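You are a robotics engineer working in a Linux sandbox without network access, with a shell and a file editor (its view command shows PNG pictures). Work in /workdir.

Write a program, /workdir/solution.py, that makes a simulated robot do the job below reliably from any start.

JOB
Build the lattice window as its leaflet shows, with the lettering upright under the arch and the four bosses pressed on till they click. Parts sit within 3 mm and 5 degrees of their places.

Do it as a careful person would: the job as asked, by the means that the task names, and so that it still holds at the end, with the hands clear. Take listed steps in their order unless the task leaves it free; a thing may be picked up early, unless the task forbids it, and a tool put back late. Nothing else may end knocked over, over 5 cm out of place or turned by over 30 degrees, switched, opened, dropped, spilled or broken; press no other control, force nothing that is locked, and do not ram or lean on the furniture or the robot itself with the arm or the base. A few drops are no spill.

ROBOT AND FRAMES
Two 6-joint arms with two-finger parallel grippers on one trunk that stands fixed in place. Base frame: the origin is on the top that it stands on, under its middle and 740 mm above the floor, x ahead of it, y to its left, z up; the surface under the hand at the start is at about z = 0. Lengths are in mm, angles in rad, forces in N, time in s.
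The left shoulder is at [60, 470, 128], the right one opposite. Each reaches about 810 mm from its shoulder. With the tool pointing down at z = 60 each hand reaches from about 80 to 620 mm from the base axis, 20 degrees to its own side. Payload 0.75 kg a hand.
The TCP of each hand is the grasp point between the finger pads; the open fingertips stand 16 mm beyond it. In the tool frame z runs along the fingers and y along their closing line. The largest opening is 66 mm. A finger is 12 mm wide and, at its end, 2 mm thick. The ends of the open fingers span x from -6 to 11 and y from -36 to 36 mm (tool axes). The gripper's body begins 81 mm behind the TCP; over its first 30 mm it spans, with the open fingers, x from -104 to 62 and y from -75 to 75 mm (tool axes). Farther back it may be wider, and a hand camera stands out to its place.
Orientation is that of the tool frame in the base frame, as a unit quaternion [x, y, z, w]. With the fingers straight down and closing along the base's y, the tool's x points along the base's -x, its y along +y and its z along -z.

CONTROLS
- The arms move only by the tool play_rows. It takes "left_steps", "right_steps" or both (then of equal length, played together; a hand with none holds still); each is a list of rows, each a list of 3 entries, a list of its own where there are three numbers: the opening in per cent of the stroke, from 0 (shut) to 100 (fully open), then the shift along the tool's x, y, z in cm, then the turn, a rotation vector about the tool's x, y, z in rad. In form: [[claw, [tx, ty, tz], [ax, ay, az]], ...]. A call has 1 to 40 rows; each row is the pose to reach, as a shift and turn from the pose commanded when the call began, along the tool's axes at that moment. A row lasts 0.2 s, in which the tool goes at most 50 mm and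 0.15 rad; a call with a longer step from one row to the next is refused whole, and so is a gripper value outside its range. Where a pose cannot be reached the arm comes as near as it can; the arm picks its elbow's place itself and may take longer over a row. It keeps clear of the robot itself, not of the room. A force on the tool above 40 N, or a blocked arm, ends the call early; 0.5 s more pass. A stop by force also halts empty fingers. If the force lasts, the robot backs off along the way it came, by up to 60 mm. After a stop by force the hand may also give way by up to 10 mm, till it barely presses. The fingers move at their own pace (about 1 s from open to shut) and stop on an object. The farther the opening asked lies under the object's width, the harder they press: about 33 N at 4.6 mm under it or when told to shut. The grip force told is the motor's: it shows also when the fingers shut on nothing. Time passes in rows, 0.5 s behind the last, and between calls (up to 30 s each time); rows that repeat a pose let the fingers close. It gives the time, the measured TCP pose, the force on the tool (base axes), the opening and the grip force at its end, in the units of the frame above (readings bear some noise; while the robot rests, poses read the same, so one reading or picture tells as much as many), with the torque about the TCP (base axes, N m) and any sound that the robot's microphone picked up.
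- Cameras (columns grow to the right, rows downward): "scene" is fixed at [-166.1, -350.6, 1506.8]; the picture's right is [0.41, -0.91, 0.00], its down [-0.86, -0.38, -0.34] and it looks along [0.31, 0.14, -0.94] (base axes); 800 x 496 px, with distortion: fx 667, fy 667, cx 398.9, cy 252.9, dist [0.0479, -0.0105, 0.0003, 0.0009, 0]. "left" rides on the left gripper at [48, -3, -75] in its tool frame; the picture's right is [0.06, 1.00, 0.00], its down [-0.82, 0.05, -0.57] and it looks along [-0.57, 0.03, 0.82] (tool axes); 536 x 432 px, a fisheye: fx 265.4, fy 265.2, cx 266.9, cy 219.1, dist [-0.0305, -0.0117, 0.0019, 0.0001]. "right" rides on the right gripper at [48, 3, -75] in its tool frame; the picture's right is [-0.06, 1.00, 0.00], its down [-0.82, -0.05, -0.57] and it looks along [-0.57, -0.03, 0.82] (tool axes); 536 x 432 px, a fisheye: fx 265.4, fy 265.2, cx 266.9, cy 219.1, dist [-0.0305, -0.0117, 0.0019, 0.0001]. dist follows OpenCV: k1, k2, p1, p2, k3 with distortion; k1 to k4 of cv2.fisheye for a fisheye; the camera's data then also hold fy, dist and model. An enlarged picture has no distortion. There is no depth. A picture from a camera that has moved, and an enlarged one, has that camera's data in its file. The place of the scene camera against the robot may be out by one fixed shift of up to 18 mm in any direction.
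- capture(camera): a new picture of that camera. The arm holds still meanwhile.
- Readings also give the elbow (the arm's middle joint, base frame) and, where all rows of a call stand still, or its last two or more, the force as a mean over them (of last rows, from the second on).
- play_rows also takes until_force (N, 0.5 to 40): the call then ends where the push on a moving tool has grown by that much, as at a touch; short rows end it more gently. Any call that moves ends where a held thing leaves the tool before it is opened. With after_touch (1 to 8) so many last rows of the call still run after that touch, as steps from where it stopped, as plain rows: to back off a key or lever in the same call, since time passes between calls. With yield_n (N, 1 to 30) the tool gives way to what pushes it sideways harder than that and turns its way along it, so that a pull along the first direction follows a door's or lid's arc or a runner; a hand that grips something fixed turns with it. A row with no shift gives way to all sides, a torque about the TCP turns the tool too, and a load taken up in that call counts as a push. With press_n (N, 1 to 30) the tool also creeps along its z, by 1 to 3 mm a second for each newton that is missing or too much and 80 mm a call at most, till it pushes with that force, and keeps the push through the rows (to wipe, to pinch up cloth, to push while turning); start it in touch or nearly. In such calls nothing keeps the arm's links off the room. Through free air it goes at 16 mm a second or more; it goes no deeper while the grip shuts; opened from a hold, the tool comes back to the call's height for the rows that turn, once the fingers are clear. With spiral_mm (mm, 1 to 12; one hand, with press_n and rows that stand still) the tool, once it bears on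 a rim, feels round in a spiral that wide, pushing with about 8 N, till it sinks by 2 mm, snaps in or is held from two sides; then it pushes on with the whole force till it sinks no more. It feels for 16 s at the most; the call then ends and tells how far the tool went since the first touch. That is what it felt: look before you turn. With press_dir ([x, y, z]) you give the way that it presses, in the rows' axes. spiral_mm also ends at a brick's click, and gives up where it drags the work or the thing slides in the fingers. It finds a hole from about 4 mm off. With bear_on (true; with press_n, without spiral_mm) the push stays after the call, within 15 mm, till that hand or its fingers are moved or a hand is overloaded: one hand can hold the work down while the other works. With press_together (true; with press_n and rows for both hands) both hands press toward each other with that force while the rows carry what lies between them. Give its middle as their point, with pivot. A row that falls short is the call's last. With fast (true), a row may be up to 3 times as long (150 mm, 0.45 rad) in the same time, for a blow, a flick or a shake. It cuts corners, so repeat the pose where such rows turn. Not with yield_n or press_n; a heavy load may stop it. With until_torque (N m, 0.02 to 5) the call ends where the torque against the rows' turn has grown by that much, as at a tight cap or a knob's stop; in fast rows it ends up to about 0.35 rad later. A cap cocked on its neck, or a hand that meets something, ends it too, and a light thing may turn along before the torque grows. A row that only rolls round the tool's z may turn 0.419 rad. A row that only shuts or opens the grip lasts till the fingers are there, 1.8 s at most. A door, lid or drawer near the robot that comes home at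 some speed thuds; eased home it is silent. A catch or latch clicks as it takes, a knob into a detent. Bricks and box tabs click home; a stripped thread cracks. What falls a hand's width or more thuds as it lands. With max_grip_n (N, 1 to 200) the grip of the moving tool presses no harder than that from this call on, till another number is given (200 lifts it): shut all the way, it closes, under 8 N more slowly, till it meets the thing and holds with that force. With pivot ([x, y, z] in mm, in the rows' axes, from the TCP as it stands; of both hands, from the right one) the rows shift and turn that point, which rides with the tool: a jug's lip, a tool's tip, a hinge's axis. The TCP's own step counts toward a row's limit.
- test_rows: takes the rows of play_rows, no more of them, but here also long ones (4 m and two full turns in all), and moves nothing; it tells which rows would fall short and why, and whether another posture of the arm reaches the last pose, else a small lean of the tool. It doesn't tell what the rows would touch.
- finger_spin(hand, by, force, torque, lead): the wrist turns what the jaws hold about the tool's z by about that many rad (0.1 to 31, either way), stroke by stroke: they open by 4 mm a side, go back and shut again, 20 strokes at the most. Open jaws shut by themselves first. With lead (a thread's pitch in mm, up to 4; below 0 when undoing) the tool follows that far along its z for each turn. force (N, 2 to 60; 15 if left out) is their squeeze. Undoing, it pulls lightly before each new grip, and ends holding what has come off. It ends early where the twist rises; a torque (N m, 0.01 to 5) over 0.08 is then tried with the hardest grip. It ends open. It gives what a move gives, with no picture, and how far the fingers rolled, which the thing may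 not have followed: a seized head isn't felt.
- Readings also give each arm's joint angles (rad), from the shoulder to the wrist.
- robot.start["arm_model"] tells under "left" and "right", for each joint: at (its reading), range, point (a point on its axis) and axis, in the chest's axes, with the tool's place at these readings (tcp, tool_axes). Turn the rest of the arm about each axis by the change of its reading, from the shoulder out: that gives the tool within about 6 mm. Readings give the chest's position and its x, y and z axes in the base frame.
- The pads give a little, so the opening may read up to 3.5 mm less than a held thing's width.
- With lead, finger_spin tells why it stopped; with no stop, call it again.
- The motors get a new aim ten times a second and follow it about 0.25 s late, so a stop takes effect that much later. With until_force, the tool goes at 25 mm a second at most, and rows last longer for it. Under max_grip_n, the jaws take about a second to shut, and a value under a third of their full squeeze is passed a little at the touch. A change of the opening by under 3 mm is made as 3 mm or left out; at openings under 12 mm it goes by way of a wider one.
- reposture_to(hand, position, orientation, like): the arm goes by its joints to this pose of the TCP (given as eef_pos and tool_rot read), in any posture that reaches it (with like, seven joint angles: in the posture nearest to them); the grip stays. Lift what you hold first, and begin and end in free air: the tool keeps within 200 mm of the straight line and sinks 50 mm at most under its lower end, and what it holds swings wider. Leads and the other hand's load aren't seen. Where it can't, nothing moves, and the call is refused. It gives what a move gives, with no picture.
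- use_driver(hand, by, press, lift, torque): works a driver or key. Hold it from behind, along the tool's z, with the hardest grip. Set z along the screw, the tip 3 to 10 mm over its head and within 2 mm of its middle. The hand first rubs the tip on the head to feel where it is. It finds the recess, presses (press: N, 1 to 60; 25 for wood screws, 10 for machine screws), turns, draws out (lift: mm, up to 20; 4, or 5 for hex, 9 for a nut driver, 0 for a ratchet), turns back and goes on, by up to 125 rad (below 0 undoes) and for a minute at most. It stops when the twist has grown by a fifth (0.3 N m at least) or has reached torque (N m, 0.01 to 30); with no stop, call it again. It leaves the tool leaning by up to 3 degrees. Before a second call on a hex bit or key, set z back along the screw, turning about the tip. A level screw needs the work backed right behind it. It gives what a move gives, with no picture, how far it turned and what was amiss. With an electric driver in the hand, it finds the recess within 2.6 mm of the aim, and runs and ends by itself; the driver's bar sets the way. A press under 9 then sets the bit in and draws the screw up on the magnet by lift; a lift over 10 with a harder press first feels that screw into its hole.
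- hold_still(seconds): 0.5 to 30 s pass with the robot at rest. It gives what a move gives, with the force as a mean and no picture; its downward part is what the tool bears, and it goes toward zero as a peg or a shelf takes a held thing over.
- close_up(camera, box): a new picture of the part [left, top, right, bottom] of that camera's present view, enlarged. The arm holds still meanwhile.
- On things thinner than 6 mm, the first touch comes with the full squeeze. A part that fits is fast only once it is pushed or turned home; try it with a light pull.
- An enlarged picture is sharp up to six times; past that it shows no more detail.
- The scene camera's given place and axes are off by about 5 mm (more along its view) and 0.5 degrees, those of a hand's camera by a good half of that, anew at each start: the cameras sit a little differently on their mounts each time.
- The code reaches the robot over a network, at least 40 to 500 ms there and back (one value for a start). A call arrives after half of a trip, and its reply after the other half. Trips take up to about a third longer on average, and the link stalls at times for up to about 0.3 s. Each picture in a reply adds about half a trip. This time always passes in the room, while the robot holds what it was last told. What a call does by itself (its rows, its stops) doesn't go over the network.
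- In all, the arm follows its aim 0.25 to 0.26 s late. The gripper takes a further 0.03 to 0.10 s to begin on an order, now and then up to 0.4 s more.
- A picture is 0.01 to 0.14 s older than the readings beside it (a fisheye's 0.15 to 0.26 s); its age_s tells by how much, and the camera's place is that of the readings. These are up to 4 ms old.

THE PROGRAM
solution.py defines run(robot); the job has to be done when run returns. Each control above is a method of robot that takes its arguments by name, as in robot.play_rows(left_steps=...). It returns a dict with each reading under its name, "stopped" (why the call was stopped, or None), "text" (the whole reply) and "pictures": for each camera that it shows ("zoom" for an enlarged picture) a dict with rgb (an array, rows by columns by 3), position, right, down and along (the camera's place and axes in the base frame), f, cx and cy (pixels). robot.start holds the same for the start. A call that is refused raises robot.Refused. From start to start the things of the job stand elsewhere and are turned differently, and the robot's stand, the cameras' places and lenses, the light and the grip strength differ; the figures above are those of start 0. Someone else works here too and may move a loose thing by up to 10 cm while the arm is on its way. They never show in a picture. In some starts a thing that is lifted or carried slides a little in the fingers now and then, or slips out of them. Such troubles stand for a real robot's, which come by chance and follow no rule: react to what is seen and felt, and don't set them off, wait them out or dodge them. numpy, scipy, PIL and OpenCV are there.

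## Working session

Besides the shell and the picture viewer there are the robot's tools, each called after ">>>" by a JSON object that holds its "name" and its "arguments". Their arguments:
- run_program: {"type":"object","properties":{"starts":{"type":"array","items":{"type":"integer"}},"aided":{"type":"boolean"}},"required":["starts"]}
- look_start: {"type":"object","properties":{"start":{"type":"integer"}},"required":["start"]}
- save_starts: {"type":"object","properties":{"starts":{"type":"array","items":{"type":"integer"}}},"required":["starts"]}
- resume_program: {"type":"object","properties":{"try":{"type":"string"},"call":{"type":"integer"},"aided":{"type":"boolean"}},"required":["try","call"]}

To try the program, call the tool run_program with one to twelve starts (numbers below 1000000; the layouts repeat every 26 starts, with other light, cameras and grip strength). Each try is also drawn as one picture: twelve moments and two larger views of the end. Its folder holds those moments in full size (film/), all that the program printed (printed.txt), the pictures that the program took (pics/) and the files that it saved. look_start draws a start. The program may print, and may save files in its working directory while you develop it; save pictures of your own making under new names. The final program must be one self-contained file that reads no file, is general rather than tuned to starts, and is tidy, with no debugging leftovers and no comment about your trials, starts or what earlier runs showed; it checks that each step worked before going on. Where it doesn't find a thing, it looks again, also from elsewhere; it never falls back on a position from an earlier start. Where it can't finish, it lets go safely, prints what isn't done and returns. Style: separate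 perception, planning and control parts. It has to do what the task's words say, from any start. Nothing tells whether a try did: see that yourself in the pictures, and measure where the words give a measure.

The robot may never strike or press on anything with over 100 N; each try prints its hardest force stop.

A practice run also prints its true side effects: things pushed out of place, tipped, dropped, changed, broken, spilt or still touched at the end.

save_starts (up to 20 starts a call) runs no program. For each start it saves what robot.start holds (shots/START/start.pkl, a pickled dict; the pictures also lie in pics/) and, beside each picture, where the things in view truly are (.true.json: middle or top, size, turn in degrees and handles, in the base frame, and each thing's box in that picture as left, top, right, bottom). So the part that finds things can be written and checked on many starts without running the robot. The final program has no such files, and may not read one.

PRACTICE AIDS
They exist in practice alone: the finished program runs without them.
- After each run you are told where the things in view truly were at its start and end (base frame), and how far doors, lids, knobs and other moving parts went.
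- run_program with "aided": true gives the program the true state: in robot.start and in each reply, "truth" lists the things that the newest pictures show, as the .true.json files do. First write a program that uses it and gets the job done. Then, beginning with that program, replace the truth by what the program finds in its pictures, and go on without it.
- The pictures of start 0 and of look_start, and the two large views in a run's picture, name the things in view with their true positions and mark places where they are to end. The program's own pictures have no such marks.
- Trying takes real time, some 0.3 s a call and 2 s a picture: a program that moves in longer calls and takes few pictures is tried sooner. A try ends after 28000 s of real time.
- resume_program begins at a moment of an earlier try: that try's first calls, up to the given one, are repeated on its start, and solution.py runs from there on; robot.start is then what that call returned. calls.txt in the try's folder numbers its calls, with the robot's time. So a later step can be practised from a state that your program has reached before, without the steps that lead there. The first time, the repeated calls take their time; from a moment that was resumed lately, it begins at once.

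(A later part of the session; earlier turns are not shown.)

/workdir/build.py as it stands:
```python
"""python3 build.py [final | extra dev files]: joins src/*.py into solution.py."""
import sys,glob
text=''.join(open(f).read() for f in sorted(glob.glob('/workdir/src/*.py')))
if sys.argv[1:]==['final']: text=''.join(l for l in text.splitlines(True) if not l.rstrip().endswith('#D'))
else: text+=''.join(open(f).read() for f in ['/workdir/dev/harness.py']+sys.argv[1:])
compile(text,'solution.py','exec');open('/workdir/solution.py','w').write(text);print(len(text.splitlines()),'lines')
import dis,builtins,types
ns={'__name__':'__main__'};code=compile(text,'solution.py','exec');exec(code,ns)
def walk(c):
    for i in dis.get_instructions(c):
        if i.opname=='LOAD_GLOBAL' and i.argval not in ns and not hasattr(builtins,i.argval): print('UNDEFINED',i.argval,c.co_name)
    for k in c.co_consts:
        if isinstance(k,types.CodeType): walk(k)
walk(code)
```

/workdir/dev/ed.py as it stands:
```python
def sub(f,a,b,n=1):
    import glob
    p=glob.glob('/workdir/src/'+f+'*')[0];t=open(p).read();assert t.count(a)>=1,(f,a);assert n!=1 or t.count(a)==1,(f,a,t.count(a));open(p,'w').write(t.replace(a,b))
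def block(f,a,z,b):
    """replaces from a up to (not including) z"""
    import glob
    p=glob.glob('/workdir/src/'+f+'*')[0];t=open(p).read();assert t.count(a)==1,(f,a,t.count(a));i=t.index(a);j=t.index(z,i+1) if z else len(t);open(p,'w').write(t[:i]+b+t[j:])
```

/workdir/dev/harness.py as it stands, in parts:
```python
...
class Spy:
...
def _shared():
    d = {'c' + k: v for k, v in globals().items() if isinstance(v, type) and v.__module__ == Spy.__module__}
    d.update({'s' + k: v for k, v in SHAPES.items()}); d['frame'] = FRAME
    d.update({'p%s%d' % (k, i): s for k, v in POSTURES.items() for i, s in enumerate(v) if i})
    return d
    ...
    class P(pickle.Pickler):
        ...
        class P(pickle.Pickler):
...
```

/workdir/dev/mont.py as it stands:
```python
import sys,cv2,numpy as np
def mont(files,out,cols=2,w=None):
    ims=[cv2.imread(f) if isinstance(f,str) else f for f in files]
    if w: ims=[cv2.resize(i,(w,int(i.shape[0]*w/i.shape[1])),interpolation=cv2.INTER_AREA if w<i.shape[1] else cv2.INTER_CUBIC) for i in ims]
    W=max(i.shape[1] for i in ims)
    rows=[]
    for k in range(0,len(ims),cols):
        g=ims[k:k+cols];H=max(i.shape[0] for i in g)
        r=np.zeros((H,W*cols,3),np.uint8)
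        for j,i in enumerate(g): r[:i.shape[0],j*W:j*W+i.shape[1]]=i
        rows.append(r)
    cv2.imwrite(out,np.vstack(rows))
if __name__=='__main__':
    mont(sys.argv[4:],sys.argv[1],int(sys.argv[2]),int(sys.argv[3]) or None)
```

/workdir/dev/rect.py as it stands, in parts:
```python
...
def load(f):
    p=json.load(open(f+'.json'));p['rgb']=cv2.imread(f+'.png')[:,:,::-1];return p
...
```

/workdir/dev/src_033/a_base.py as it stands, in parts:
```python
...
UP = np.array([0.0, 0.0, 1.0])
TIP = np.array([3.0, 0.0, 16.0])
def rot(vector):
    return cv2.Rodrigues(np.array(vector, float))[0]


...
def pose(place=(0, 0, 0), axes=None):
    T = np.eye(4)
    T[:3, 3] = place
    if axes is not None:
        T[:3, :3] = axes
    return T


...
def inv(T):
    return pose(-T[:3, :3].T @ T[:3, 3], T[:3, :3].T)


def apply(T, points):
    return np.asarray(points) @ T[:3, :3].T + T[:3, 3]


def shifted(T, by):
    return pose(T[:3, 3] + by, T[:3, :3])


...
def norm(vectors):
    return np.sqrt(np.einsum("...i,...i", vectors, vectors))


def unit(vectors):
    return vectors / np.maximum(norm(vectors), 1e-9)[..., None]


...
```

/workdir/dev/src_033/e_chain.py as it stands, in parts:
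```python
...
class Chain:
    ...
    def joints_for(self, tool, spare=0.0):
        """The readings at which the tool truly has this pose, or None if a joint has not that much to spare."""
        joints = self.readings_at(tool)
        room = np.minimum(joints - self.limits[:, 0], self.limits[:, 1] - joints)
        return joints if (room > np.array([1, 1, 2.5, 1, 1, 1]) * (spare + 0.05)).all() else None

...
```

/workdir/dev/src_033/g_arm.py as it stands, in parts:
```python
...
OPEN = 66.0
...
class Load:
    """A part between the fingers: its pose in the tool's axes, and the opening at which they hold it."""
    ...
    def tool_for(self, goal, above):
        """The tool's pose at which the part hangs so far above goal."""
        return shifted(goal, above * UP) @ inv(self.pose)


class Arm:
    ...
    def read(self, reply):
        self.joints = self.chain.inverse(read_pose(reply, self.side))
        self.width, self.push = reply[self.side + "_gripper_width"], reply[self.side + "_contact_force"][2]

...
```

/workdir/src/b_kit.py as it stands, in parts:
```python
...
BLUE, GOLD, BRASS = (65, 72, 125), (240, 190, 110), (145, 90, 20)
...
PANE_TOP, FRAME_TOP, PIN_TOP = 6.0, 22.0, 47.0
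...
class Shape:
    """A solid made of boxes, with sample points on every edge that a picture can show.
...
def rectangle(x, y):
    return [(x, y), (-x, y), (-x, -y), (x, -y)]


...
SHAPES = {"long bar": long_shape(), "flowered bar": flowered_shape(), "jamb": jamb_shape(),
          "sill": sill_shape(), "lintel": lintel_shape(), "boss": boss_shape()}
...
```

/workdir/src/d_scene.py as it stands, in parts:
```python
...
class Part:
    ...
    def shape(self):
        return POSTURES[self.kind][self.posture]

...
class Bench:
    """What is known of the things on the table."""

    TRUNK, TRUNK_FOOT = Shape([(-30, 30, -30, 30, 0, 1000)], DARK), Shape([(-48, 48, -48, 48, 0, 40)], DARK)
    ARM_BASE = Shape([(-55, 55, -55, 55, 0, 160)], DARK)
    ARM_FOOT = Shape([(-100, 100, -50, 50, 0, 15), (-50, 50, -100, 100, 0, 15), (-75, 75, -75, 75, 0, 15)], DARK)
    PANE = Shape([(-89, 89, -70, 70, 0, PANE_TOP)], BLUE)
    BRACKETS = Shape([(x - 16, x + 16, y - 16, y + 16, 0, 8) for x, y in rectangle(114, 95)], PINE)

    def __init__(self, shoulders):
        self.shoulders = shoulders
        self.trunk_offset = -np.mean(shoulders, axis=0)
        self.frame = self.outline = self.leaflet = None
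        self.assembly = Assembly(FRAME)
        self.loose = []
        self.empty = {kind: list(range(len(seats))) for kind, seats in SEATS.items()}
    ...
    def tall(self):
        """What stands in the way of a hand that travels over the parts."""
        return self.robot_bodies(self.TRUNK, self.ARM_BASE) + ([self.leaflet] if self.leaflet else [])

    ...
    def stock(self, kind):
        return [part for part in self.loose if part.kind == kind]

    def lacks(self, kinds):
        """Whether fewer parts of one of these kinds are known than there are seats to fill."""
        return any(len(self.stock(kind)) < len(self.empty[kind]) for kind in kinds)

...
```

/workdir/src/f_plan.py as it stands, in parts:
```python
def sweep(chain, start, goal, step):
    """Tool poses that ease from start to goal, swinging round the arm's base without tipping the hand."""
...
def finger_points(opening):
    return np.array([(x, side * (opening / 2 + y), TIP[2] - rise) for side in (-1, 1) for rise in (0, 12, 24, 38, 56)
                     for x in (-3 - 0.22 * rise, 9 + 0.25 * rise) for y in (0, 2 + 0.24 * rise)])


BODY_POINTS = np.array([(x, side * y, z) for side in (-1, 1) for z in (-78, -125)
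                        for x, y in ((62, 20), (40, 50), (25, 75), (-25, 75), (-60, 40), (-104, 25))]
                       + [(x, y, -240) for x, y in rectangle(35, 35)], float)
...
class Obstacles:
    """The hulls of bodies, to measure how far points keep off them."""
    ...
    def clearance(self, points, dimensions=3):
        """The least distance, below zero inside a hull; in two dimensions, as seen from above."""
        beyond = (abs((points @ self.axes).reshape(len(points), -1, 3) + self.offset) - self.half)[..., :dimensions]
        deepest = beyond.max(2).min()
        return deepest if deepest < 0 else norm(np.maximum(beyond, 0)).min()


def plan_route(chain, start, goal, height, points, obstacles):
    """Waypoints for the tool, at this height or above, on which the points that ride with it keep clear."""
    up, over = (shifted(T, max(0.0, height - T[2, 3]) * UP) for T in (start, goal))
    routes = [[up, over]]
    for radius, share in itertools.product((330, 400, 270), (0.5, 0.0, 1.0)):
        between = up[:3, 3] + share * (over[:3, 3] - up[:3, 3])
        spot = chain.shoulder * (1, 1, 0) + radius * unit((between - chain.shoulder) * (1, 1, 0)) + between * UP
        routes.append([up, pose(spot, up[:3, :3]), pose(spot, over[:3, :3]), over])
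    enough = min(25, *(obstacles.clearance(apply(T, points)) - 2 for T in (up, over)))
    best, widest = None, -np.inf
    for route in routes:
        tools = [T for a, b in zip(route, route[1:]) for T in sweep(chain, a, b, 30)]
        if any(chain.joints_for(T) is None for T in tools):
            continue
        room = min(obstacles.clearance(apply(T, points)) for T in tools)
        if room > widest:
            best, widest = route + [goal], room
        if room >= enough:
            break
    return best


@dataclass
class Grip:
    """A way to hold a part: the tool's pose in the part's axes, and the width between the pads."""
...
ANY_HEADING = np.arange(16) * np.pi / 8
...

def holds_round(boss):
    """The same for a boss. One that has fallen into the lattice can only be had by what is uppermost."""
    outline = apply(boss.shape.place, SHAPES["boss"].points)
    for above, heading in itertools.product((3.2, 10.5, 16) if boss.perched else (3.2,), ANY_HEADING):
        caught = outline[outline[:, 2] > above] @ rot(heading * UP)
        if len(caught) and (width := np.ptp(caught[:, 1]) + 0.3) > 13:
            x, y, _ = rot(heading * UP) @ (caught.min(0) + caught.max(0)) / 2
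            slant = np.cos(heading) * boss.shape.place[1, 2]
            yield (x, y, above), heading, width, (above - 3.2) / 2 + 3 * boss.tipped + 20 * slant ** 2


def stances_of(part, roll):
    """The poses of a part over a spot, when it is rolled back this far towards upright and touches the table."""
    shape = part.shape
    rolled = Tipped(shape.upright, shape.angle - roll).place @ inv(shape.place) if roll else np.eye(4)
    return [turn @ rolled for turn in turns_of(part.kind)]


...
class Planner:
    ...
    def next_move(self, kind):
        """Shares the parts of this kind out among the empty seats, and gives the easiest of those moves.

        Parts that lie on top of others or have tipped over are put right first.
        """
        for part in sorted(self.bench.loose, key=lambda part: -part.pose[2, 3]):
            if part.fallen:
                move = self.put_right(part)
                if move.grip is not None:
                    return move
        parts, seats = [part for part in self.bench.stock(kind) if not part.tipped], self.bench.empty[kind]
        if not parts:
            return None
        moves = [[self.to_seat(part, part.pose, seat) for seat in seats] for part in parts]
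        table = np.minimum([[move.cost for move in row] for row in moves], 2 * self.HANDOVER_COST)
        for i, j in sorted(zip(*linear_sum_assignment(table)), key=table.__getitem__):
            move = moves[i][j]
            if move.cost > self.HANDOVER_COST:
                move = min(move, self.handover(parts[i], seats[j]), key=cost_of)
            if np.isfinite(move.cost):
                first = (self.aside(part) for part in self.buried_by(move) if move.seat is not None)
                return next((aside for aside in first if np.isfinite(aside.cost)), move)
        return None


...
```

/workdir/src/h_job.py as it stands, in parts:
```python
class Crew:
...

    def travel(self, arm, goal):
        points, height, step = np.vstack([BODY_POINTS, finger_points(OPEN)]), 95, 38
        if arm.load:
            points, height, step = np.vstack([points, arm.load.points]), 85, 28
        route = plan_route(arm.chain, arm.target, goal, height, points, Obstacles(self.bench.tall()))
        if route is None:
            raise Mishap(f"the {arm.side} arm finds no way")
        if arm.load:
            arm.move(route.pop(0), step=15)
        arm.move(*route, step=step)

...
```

>>> {"name": "resume_program", "arguments": {"try": "033_start66", "call": 635, "aided": true}}

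```text
start 66: the program ran to its end; ended at 2544 s after 651 calls; force stops 0; side effects: none; picture: runs/042_start66/film.png
truly, at the start (base frame, mm): long lattice bar middle [68.0, 298.0, 8.0], turned 53.0 degrees; long lattice bar middle [257.0, 332.0, 8.0], turned -75.0 degrees; long lattice bar middle [142.0, 13.0, 8.0], turned -72.0 degrees; flowered lattice bar middle [255.0, -182.0, 8.0], turned -170.0 degrees; flowered lattice bar middle [278.0, -253.0, 8.0], turned -4.0 degrees; flowered lattice bar middle [532.0, -292.0, 8.0], turned 13.0 degrees; flowered lattice bar middle [570.0, -403.0, 8.0], turned -152.0 degrees; window jamb middle [201.0, -335.0, 8.0], turned 19.0 degrees; window jamb middle [299.0, -414.0, 8.0], turned 2.0 degrees; window sill middle [341.0, 371.0, 8.0], turned 95.0 degrees; arched lintel middle [446.0, 379.0, 8.0], turned -98.0 degrees; corner boss middle [479.0, 12.0, 8.0], turned 57.0 degrees; corner boss middle [465.0, -143.0, 8.0], turned 49.0 degrees; corner boss middle [97.0, -174.0, 8.0], turned 156.0 degrees; corner boss middle [439.0, -221.0, 8.0], turned -89.0 degrees; window frame middle [320.0, 0.0, 24.0], turned -90.0 degrees
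truly, at the end (base frame, mm): long lattice bar middle [360.0, -1.0, 14.0], turned -90.0 degrees; long lattice bar middle [283.0, -1.0, 14.0], turned -90.0 degrees; long lattice bar middle [321.0, -1.0, 14.0], turned -90.0 degrees; flowered lattice bar middle [322.0, -20.0, 14.0], turned -180.0 degrees; flowered lattice bar middle [321.0, -58.0, 14.0], turned 0.0 degrees; flowered lattice bar middle [321.0, 56.0, 14.0], turned 0.0 degrees; flowered lattice bar middle [322.0, 19.0, 14.0], turned -180.0 degrees; window jamb middle [321.0, 102.0, 30.0], turned -180.0 degrees; window jamb middle [320.0, -104.0, 30.0], turned 0.0 degrees; window sill middle [237.0, -1.0, 30.0], turned -90.0 degrees; arched lintel middle [416.0, 0.0, 30.0], turned -90.0 degrees; corner boss middle [343.0, -4.0, 14.0], turned 68.0 degrees; corner boss middle [237.0, 102.0, 47.0], turned 89.0 degrees; corner boss middle [405.0, -104.0, 47.0], turned 112.0 degrees; corner boss middle [237.0, -104.0, 47.0], turned -46.0 degrees
Trying again, since dropped on purpose.
Trying again, since the fingers missed the boss.
Trying again, since the fingers missed the boss.
Trying again, since the fingers do not get down beside the boss.
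Trying again, since the fingers do not get down beside the boss.
Trying again, since the fingers missed the boss.
Trying again, since the fingers do not get down beside the boss.
Trying again, since the fingers missed the boss.
Trying again, since the fingers missed the boss.
Trying again, since the fingers missed the boss.
Trying again, since the fingers do not get down beside the boss.
Trying again, since the fingers missed the boss.
Trying again, since the fingers missed the boss.
Trying again, since the fingers missed the boss.
CRASH Mishap(f"too many tries with a {kind} failed")
<run_path>.Mishap: too many tries with a boss failed
```

```bash
cd /workdir && grep -v "blob\|CHECKP\|appr" runs/042_start66/notes.txt | awk '!(/TRUE|FOUND/ && ++n%4>0 && n%4<3)' | cut -c1-100 | head -60
```

```text
637 MOVE boss left 2.89 seat 1 from [481.3 19.1] to [404.7 109.8] grip -0.00 0.28
639   part 0.81 124.00 [ 0.2 0.7 -0.2 -0.8 1.3 -0. ]
644   part 0.76 124.00 [ 0.2 0.4 -0.2 -2.2 1.6 -0. ]
645   at grip [-1.1 -0.3 -0.5 2.5 -1.5 -3.5]
646   width 21.10
648   held 0.85 0.85 79.00 [-0.1 -0.3 0.1 -1.9 -2.1 0.3]
654 MISHAP dropped on purpose
670   TRUE corner boss [340.0, -2.0, 14.0] 68.00 tilt 0
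670   FOUND [('boss', 0, 0.8, [341.0, 5.0, 6.0], 0)]
671 MOVE boss left 21.86 seat None from [341.4 4.8] to [346.1 162.5] grip -0.00 0.00
673   part 0.74 122.00 [ -0.5 -1.1 -0.7 -79.5 5.7 0. ]
677   part 0.75 100.00 [ 0.1 1.1 0.1 83.2 6.1 -0. ]
679   part 0.77 102.00 [ 0.1 0. 0.2 -15.4 1.6 -0. ]
680   at grip [-1.2 -0.7 -1.2 1.1 13.8 -3.9]
681   width 0.00
681 MISHAP the fingers missed the boss
697   TRUE corner boss [340.0, -2.0, 14.0] 70.00 tilt 0
697   FOUND [('boss', 0, 0.76, [341.0, 5.0, 6.0], 90)]
698 MOVE boss left 19.52 seat None from [341.2 4.8] to [176.3 24.9] grip -0.00 0.55
700   part 0.75 102.00 [ -0. -0.1 -0.2 -24.4 -7. 0. ]
703   part 0.73 72.00 [ 0.5 0.7 0.1 16.3 -13.1 -0. ]
704   at grip [ -0.7 -0. -1.1 8.4 -18.1 6.3]
705   width 0.00
705 MISHAP the fingers missed the boss
787   TRUE corner boss [343.0, -4.0, 14.0] 68.00 tilt 0
787   FOUND [('boss', 0, 0.69, [344.0, 3.0, 0.0], 58)]
788 MOVE boss right 41.50 seat None from [343.7 3.4] to [123.3 3.4] grip -0.00 0.55
791   part 0.51 43.00 [ 1.2 -2.2 0.9 0.5 -0.3 -0. ]
794   part 0.49 18.00 [ 2.9 0.2 0.1 0.1 0.2 -0. ]
796   part 0.60 14.00 [-1.3 -0.5 -0.5 0.1 0.2 0. ]
798   part 0.56 14.00 [ 0.2 -0.3 -0.2 0.1 -0.1 -0. ]
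801   at grip [-11.3 -3.2 -15.9 31.9 -16. -0.9]
801 MISHAP the fingers do not get down beside the boss
818   TRUE corner boss [343.0, -3.0, 14.0] 68.00 tilt 0
818   FOUND [('boss', 0, 0.78, [344.0, 4.0, 5.0], 90)]
819 MOVE boss right 27.11 seat None from [343.8 3.5] to [179.2 15.6] grip -0.00 0.40
822   part 0.69 62.00 [ 0.4 0.4 -1.4 7.4 10.6 0. ]
826   part 0.65 50.00 [ 0.6 0.8 4.1 1.4 -1.4 -0. ]
829   at grip [ -8. -4.8 -16.9 38.5 -22.5 -8.8]
829 MISHAP the fingers do not get down beside the boss
846   TRUE corner boss [343.0, -3.0, 14.0] 68.00 tilt 0
846   FOUND [('boss', 0, 0.79, [345.0, 3.0, 6.0], 90)]
847 MOVE boss left 20.29 seat None from [344.5 3.5] to [176.3 24.9] grip -0.00 0.55
849   part 0.78 100.00 [ 0.2 0.4 -0.2 -4.8 -5.4 -0. ]
852   part 0.79 77.00 [ 0.3 0.7 -0.2 22.4 -19.8 -0. ]
853   at grip [ -0.5 -0.8 -1.2 4.2 -35.8 2.9]
854   width 0.00
854 MISHAP the fingers missed the boss
936   TRUE corner boss [343.0, -4.0, 14.0] 68.00 tilt 0
936   FOUND [('boss', 0, 0.75, [343.0, 1.0, 0.0], 0)]
937 MOVE boss left 38.28 seat 1 from [343.4 0.8] to [404.7 109.8] grip 0.00 0.40
939   part 0.76 73.00 [ 0. 1.1 3.4 -0.4 0. -0. ]
942   part 0.76 67.00 [ 0.5 0.2 4.8 -1.6 0.6 -0. ]
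945   at grip [-11.2 3.8 -15.1 -25.3 -29.9 9.4]
945 MISHAP the fingers do not get down beside the boss
961   TRUE corner boss [343.0, -4.0, 14.0] 68.00 tilt 0
961   FOUND [('boss', 0, 0.76, [344.0, 3.0, 9.0], 64)]
962 MOVE boss left 10.73 seat None from [344.4 2.8] to [346.1 162.5] grip -0.00 0.28
964   part 0.65 112.00 [ 0. 1.4 -1.8 25.7 -18.4 0. ]
968   part 0.74 110.00 [-0.3 -0.7 -1.7 -5.9 10.2 0. ]
```

```bash
cd /workdir && cat > dev/p1.py <<'EOF'
exec(open('/workdir/dev/ed.py').read())
block('f_plan', "def holds_round", "def stances_of", '''def holds_round(boss):
    """The same for a boss, which is best held by its rim."""
    outline = apply(boss.shape.place, SHAPES["boss"].points)
    for heading in ANY_HEADING:
        width, slant = np.ptp(outline @ rot(heading * UP)[:, 1]) + 0.3, np.cos(heading) * boss.shape.place[1, 2]
        yield (0, 0, 3.2), heading, width, 3 * boss.tipped + 30 * slant ** 2


''')
block('f_plan', "def plan_route", "@dataclass\nclass Grip", '''def plan_route(chain, start, goal, height, hazards):
    """Waypoints for the tool at this height or above, or None.

    Each hazard, the gravest first, pairs points that ride with the tool with the obstacles they are to keep off.
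    """
    up, over = (shifted(T, max(0.0, height - T[2, 3]) * UP) for T in (start, goal))
    routes = [[up, over]]
    for radius, share in itertools.product((330, 400, 270), (0.5, 0.0, 1.0)):
        between = up[:3, 3] + share * (over[:3, 3] - up[:3, 3])
        spot = chain.shoulder * (1, 1, 0) + radius * unit((between - chain.shoulder) * (1, 1, 0)) + between * UP
        routes.append([up, pose(spot, up[:3, :3]), pose(spot, over[:3, :3]), over])

    def rooms(tools):
        return np.array([min(obstacles.clearance(apply(T, points)) for T in tools) for points, obstacles in hazards])

    best, least, enough = None, [np.inf], np.minimum(rooms([up, over]) - 2, 25)
    for route in routes:
        tools = [T for a, b in zip(route, route[1:]) for T in sweep(chain, a, b, 30)]
        if any(chain.joints_for(T) is None for T in tools):
            continue
        lacking = list(np.maximum(enough - rooms(tools), 0))
        if lacking < least:
            best, least = route + [goal], lacking
        if not any(lacking):
            break
    return best


''')
block('h_job', "    def travel(self, arm, goal):", "        if route is None:", '''    def travel(self, arm, goal):
        """Keeps clear of what is tall. A boss is carried round the lattice, out of which no finger could get it."""
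        points, height, step = np.vstack([BODY_POINTS, finger_points(OPEN)]), 95, 38
        if arm.load:
            points, height, step = np.vstack([points, arm.load.points]), 85, 28
        hazards = [(points, Obstacles(self.bench.tall()))]
        if arm.load and arm.load.part.kind == "boss":
            hazards.append((TIP[None], Obstacles([(Bench.OVER_PANE, self.bench.frame)])))
        route = plan_route(arm.chain, arm.target, goal, height, hazards)
''')
sub('d_scene', """    PANE = Shape([(-89, 89, -70, 70, 0, PANE_TOP)], BLUE)
""", """    PANE, OVER_PANE = (Shape([(-89, 89, -70, 70, 0, top)], BLUE) for top in (PANE_TOP, 1000))
""")
sub('d_scene', """    def lacks(self, kinds):""", '''    def traps(self, part):
        """Whether this is a boss that has sunk into the lattice."""
        return part.kind == "boss" and (abs(inv(self.frame) @ part.pose)[:3, 3] < self.PANE.high + 7 * UP).all()

    def lacks(self, kinds):''')
sub('f_plan', """        for part in sorted(self.bench.loose, key=lambda part: -part.pose[2, 3]):
""", """        loose = [part for part in self.bench.loose if not self.bench.traps(part)]
        for part in sorted(loose, key=lambda part: -part.pose[2, 3]):
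""")
sub('f_plan', "[part for part in self.bench.stock(kind) if not part.tipped], self.bench.empty[kind]", "[part for part in loose if part.kind == kind and not part.tipped], self.bench.empty[kind]")
EOF
python3 dev/p1.py; python3 build.py; cat dev/t8.py
```

```text
2345 lines
"""plans whole jobs from the stock of real runs"""
exec(open("/workdir/dev/load.py").read())
sh=_shared();sh['robot']=None
class U(pickle.Unpickler):
    def persistent_load(s,k): return sh[k]
fs=[]
for f in sorted(glob.glob('/workdir/dev/ck/*.pkl'),key=os.path.getmtime)[::-1]:
    try: b,n=U(open(f,'rb')).load()
    except Exception: continue
    if len(b.bench.loose)==15 and n<90 and getattr(b.bench,'leaflet',None) and len(fs)<int(sys.argv[1]): fs.append(b)
for b in fs[int(sys.argv[2])::2]:
    t=time.time();out=[];B=b.bench
    for kind,seats in B.empty.items():
        while seats:
            m=b.planner.next_move(kind) if B.stock(kind) else None
            if m is None: out.append(kind+' NONE');break
            out.append(f"{m.part.kind[:2]}{m.side[0].upper()}{'>' if m.seat is None else ''}{m.cost:.0f}"+(f"(o{abs(apply(m.grip.tool,TIP)[0]):.0f},l{-np.arcsin(m.grip.tool[2,0]):.2f})" if m.grip.cost>3 else ''))
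            if m.seat is None:m.part.pose=m.goal
            else:B.loose.remove(m.part);seats.remove(m.seat);B.assembly.members.append((m.part.shape,inv(B.frame)@m.goal))
            if len(out)>30:break
    print(len(out),f'{time.time()-t:.0f}s',' '.join(o for o in out if len(o)>4),flush=True)
```

```bash
cd /workdir/dev && cat > t19.py <<'EOF'
"""boss routes: length over the lattice, without and with the second hazard"""
exec(open("/workdir/dev/load.py").read())
sh=_shared();sh['robot']=None
class U(pickle.Unpickler):
    def persistent_load(s,k): return sh[k]
n=0;im=np.full((900,1400,3),255,np.uint8);tot=np.zeros((2,3))
for f in sorted(glob.glob('/workdir/dev/ck/*.pkl'),key=os.path.getmtime)[::-1]:
    try: b,c=U(open(f,'rb')).load()
    except Exception: continue
    B=b.bench
    if B.empty['lintel'] or any(p.fallen for p in B.loose) or not B.loose: continue
    m=b.planner.next_move('boss');n+=1
    if n>130:break
    ch=b.crew.arms[m.side].chain;L=Load(m.part,inv(m.grip.tool),21)
    a,g=L.tool_for(m.part.pose,22),L.tool_for(m.goal,39 if m.seat is not None else 30)
    H=[(np.vstack([BODY_POINTS,finger_points(OPEN),L.points]),Obstacles(B.tall())),(TIP[None],Obstacles([(Bench.OVER_PANE,B.frame)]))]
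    for k in (0,1):
        r=plan_route(ch,a,g,85,H[:k+1]);P=np.array([apply(inv(B.frame)@T,TIP) for u,v in zip(r,r[1:]) for T in sweep(ch,u,v,5)])
        d=norm(np.diff(P,axis=0));o=(abs(P[1:,:2])<(89,70)).all(1);tot[k]+=d.sum(),d[o].sum(),o.any()
        cv2.polylines(im,[np.int32(np.clip(P[:,:2],-340,340)*(1,-1)+(350+700*k,450))],False,(0,0,255) if o.any() else (0,150,0))
        cv2.rectangle(im,(350+700*k-89,380),(350+700*k+89,520),(0,0,0),2)
print(n,tot);cv2.imwrite('a.jpg',im[100:800])
EOF
time python3 t19.py
```

```text
Traceback (most recent call last):
  File "/workdir/dev/t19.py", line 14, in <module>
    ch=b.crew.arms[m.side].chain;L=Load(m.part,inv(m.grip.tool),21)
                   ^^^^^^
AttributeError: 'NoneType' object has no attribute 'side'

real	0m0.564s
user	0m0.681s
sys	0m0.059s
```

View /workdir/dev/a.jpg

```text
The path /workdir/dev/a.jpg does not exist. Please provide a valid path.
```

```bash
cd /workdir/dev && sed -i "s/^    if n>130:break/    if m is None: print(c,B.loose[0].pose[:3,3]);continue\n    if n>130:break/" t19.py && time python3 t19.py
```

```text
937 [343.41   0.81   0.  ]
788 [343.66   3.38   0.  ]
131 [[39645.27  6594.05    44.  ]
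 [48465.02   502.37     5.  ]]
real	3m40.509s
user	3m40.356s
sys	0m0.064s
```

View /workdir/dev/a.jpg

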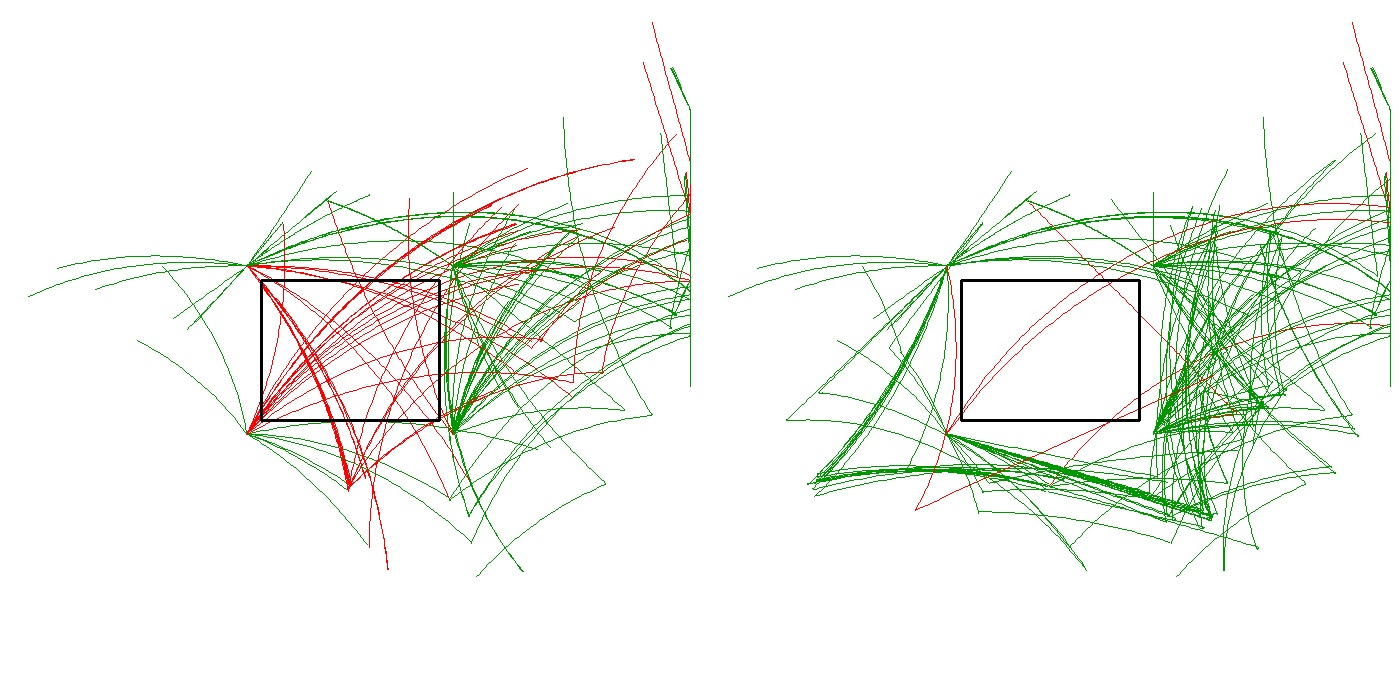

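```bash
cd /workdir && cat > dev/p1.py <<'EOF'
exec(open('/workdir/dev/ed.py').read())
block('f_plan', "    up, over = (shifted(T, max(0.0, height", "    best, least, enough =", '''    def drawn_in(radius, share):
        between = up[:3, 3] + share * (over[:3, 3] - up[:3, 3])
        return chain.shoulder * (1, 1, 0) + radius * unit((between - chain.shoulder) * (1, 1, 0)) + between * UP

    def rooms(tools):
        return np.array([min(obstacles.clearance(apply(T, points)) for T in tools) for points, obstacles in hazards])

    up, over = (shifted(T, max(0.0, height - T[2, 3]) * UP) for T in (start, goal))
    routes = [[up, over]]
    for radius, (first, last) in itertools.product((330, 400, 270), ((0.5, 0.5), (0, 0), (1, 1), (0, 1))):
        routes.append([up, pose(drawn_in(radius, first), up[:3, :3]), pose(drawn_in(radius, last), over[:3, :3]), over])
''')
EOF
python3 dev/p1.py; cd dev; python3 t19.py | tail -2; cd ..; python3 build.py; awk 'length>120 && !/#D$/ {print FILENAME": "FNR": "length}' src/*.py; cp -r src dev/src_043
```

```text
131 [[39645.27  6594.05    44.  ]
 [48608.66   109.94     3.  ]]
2346 lines
```

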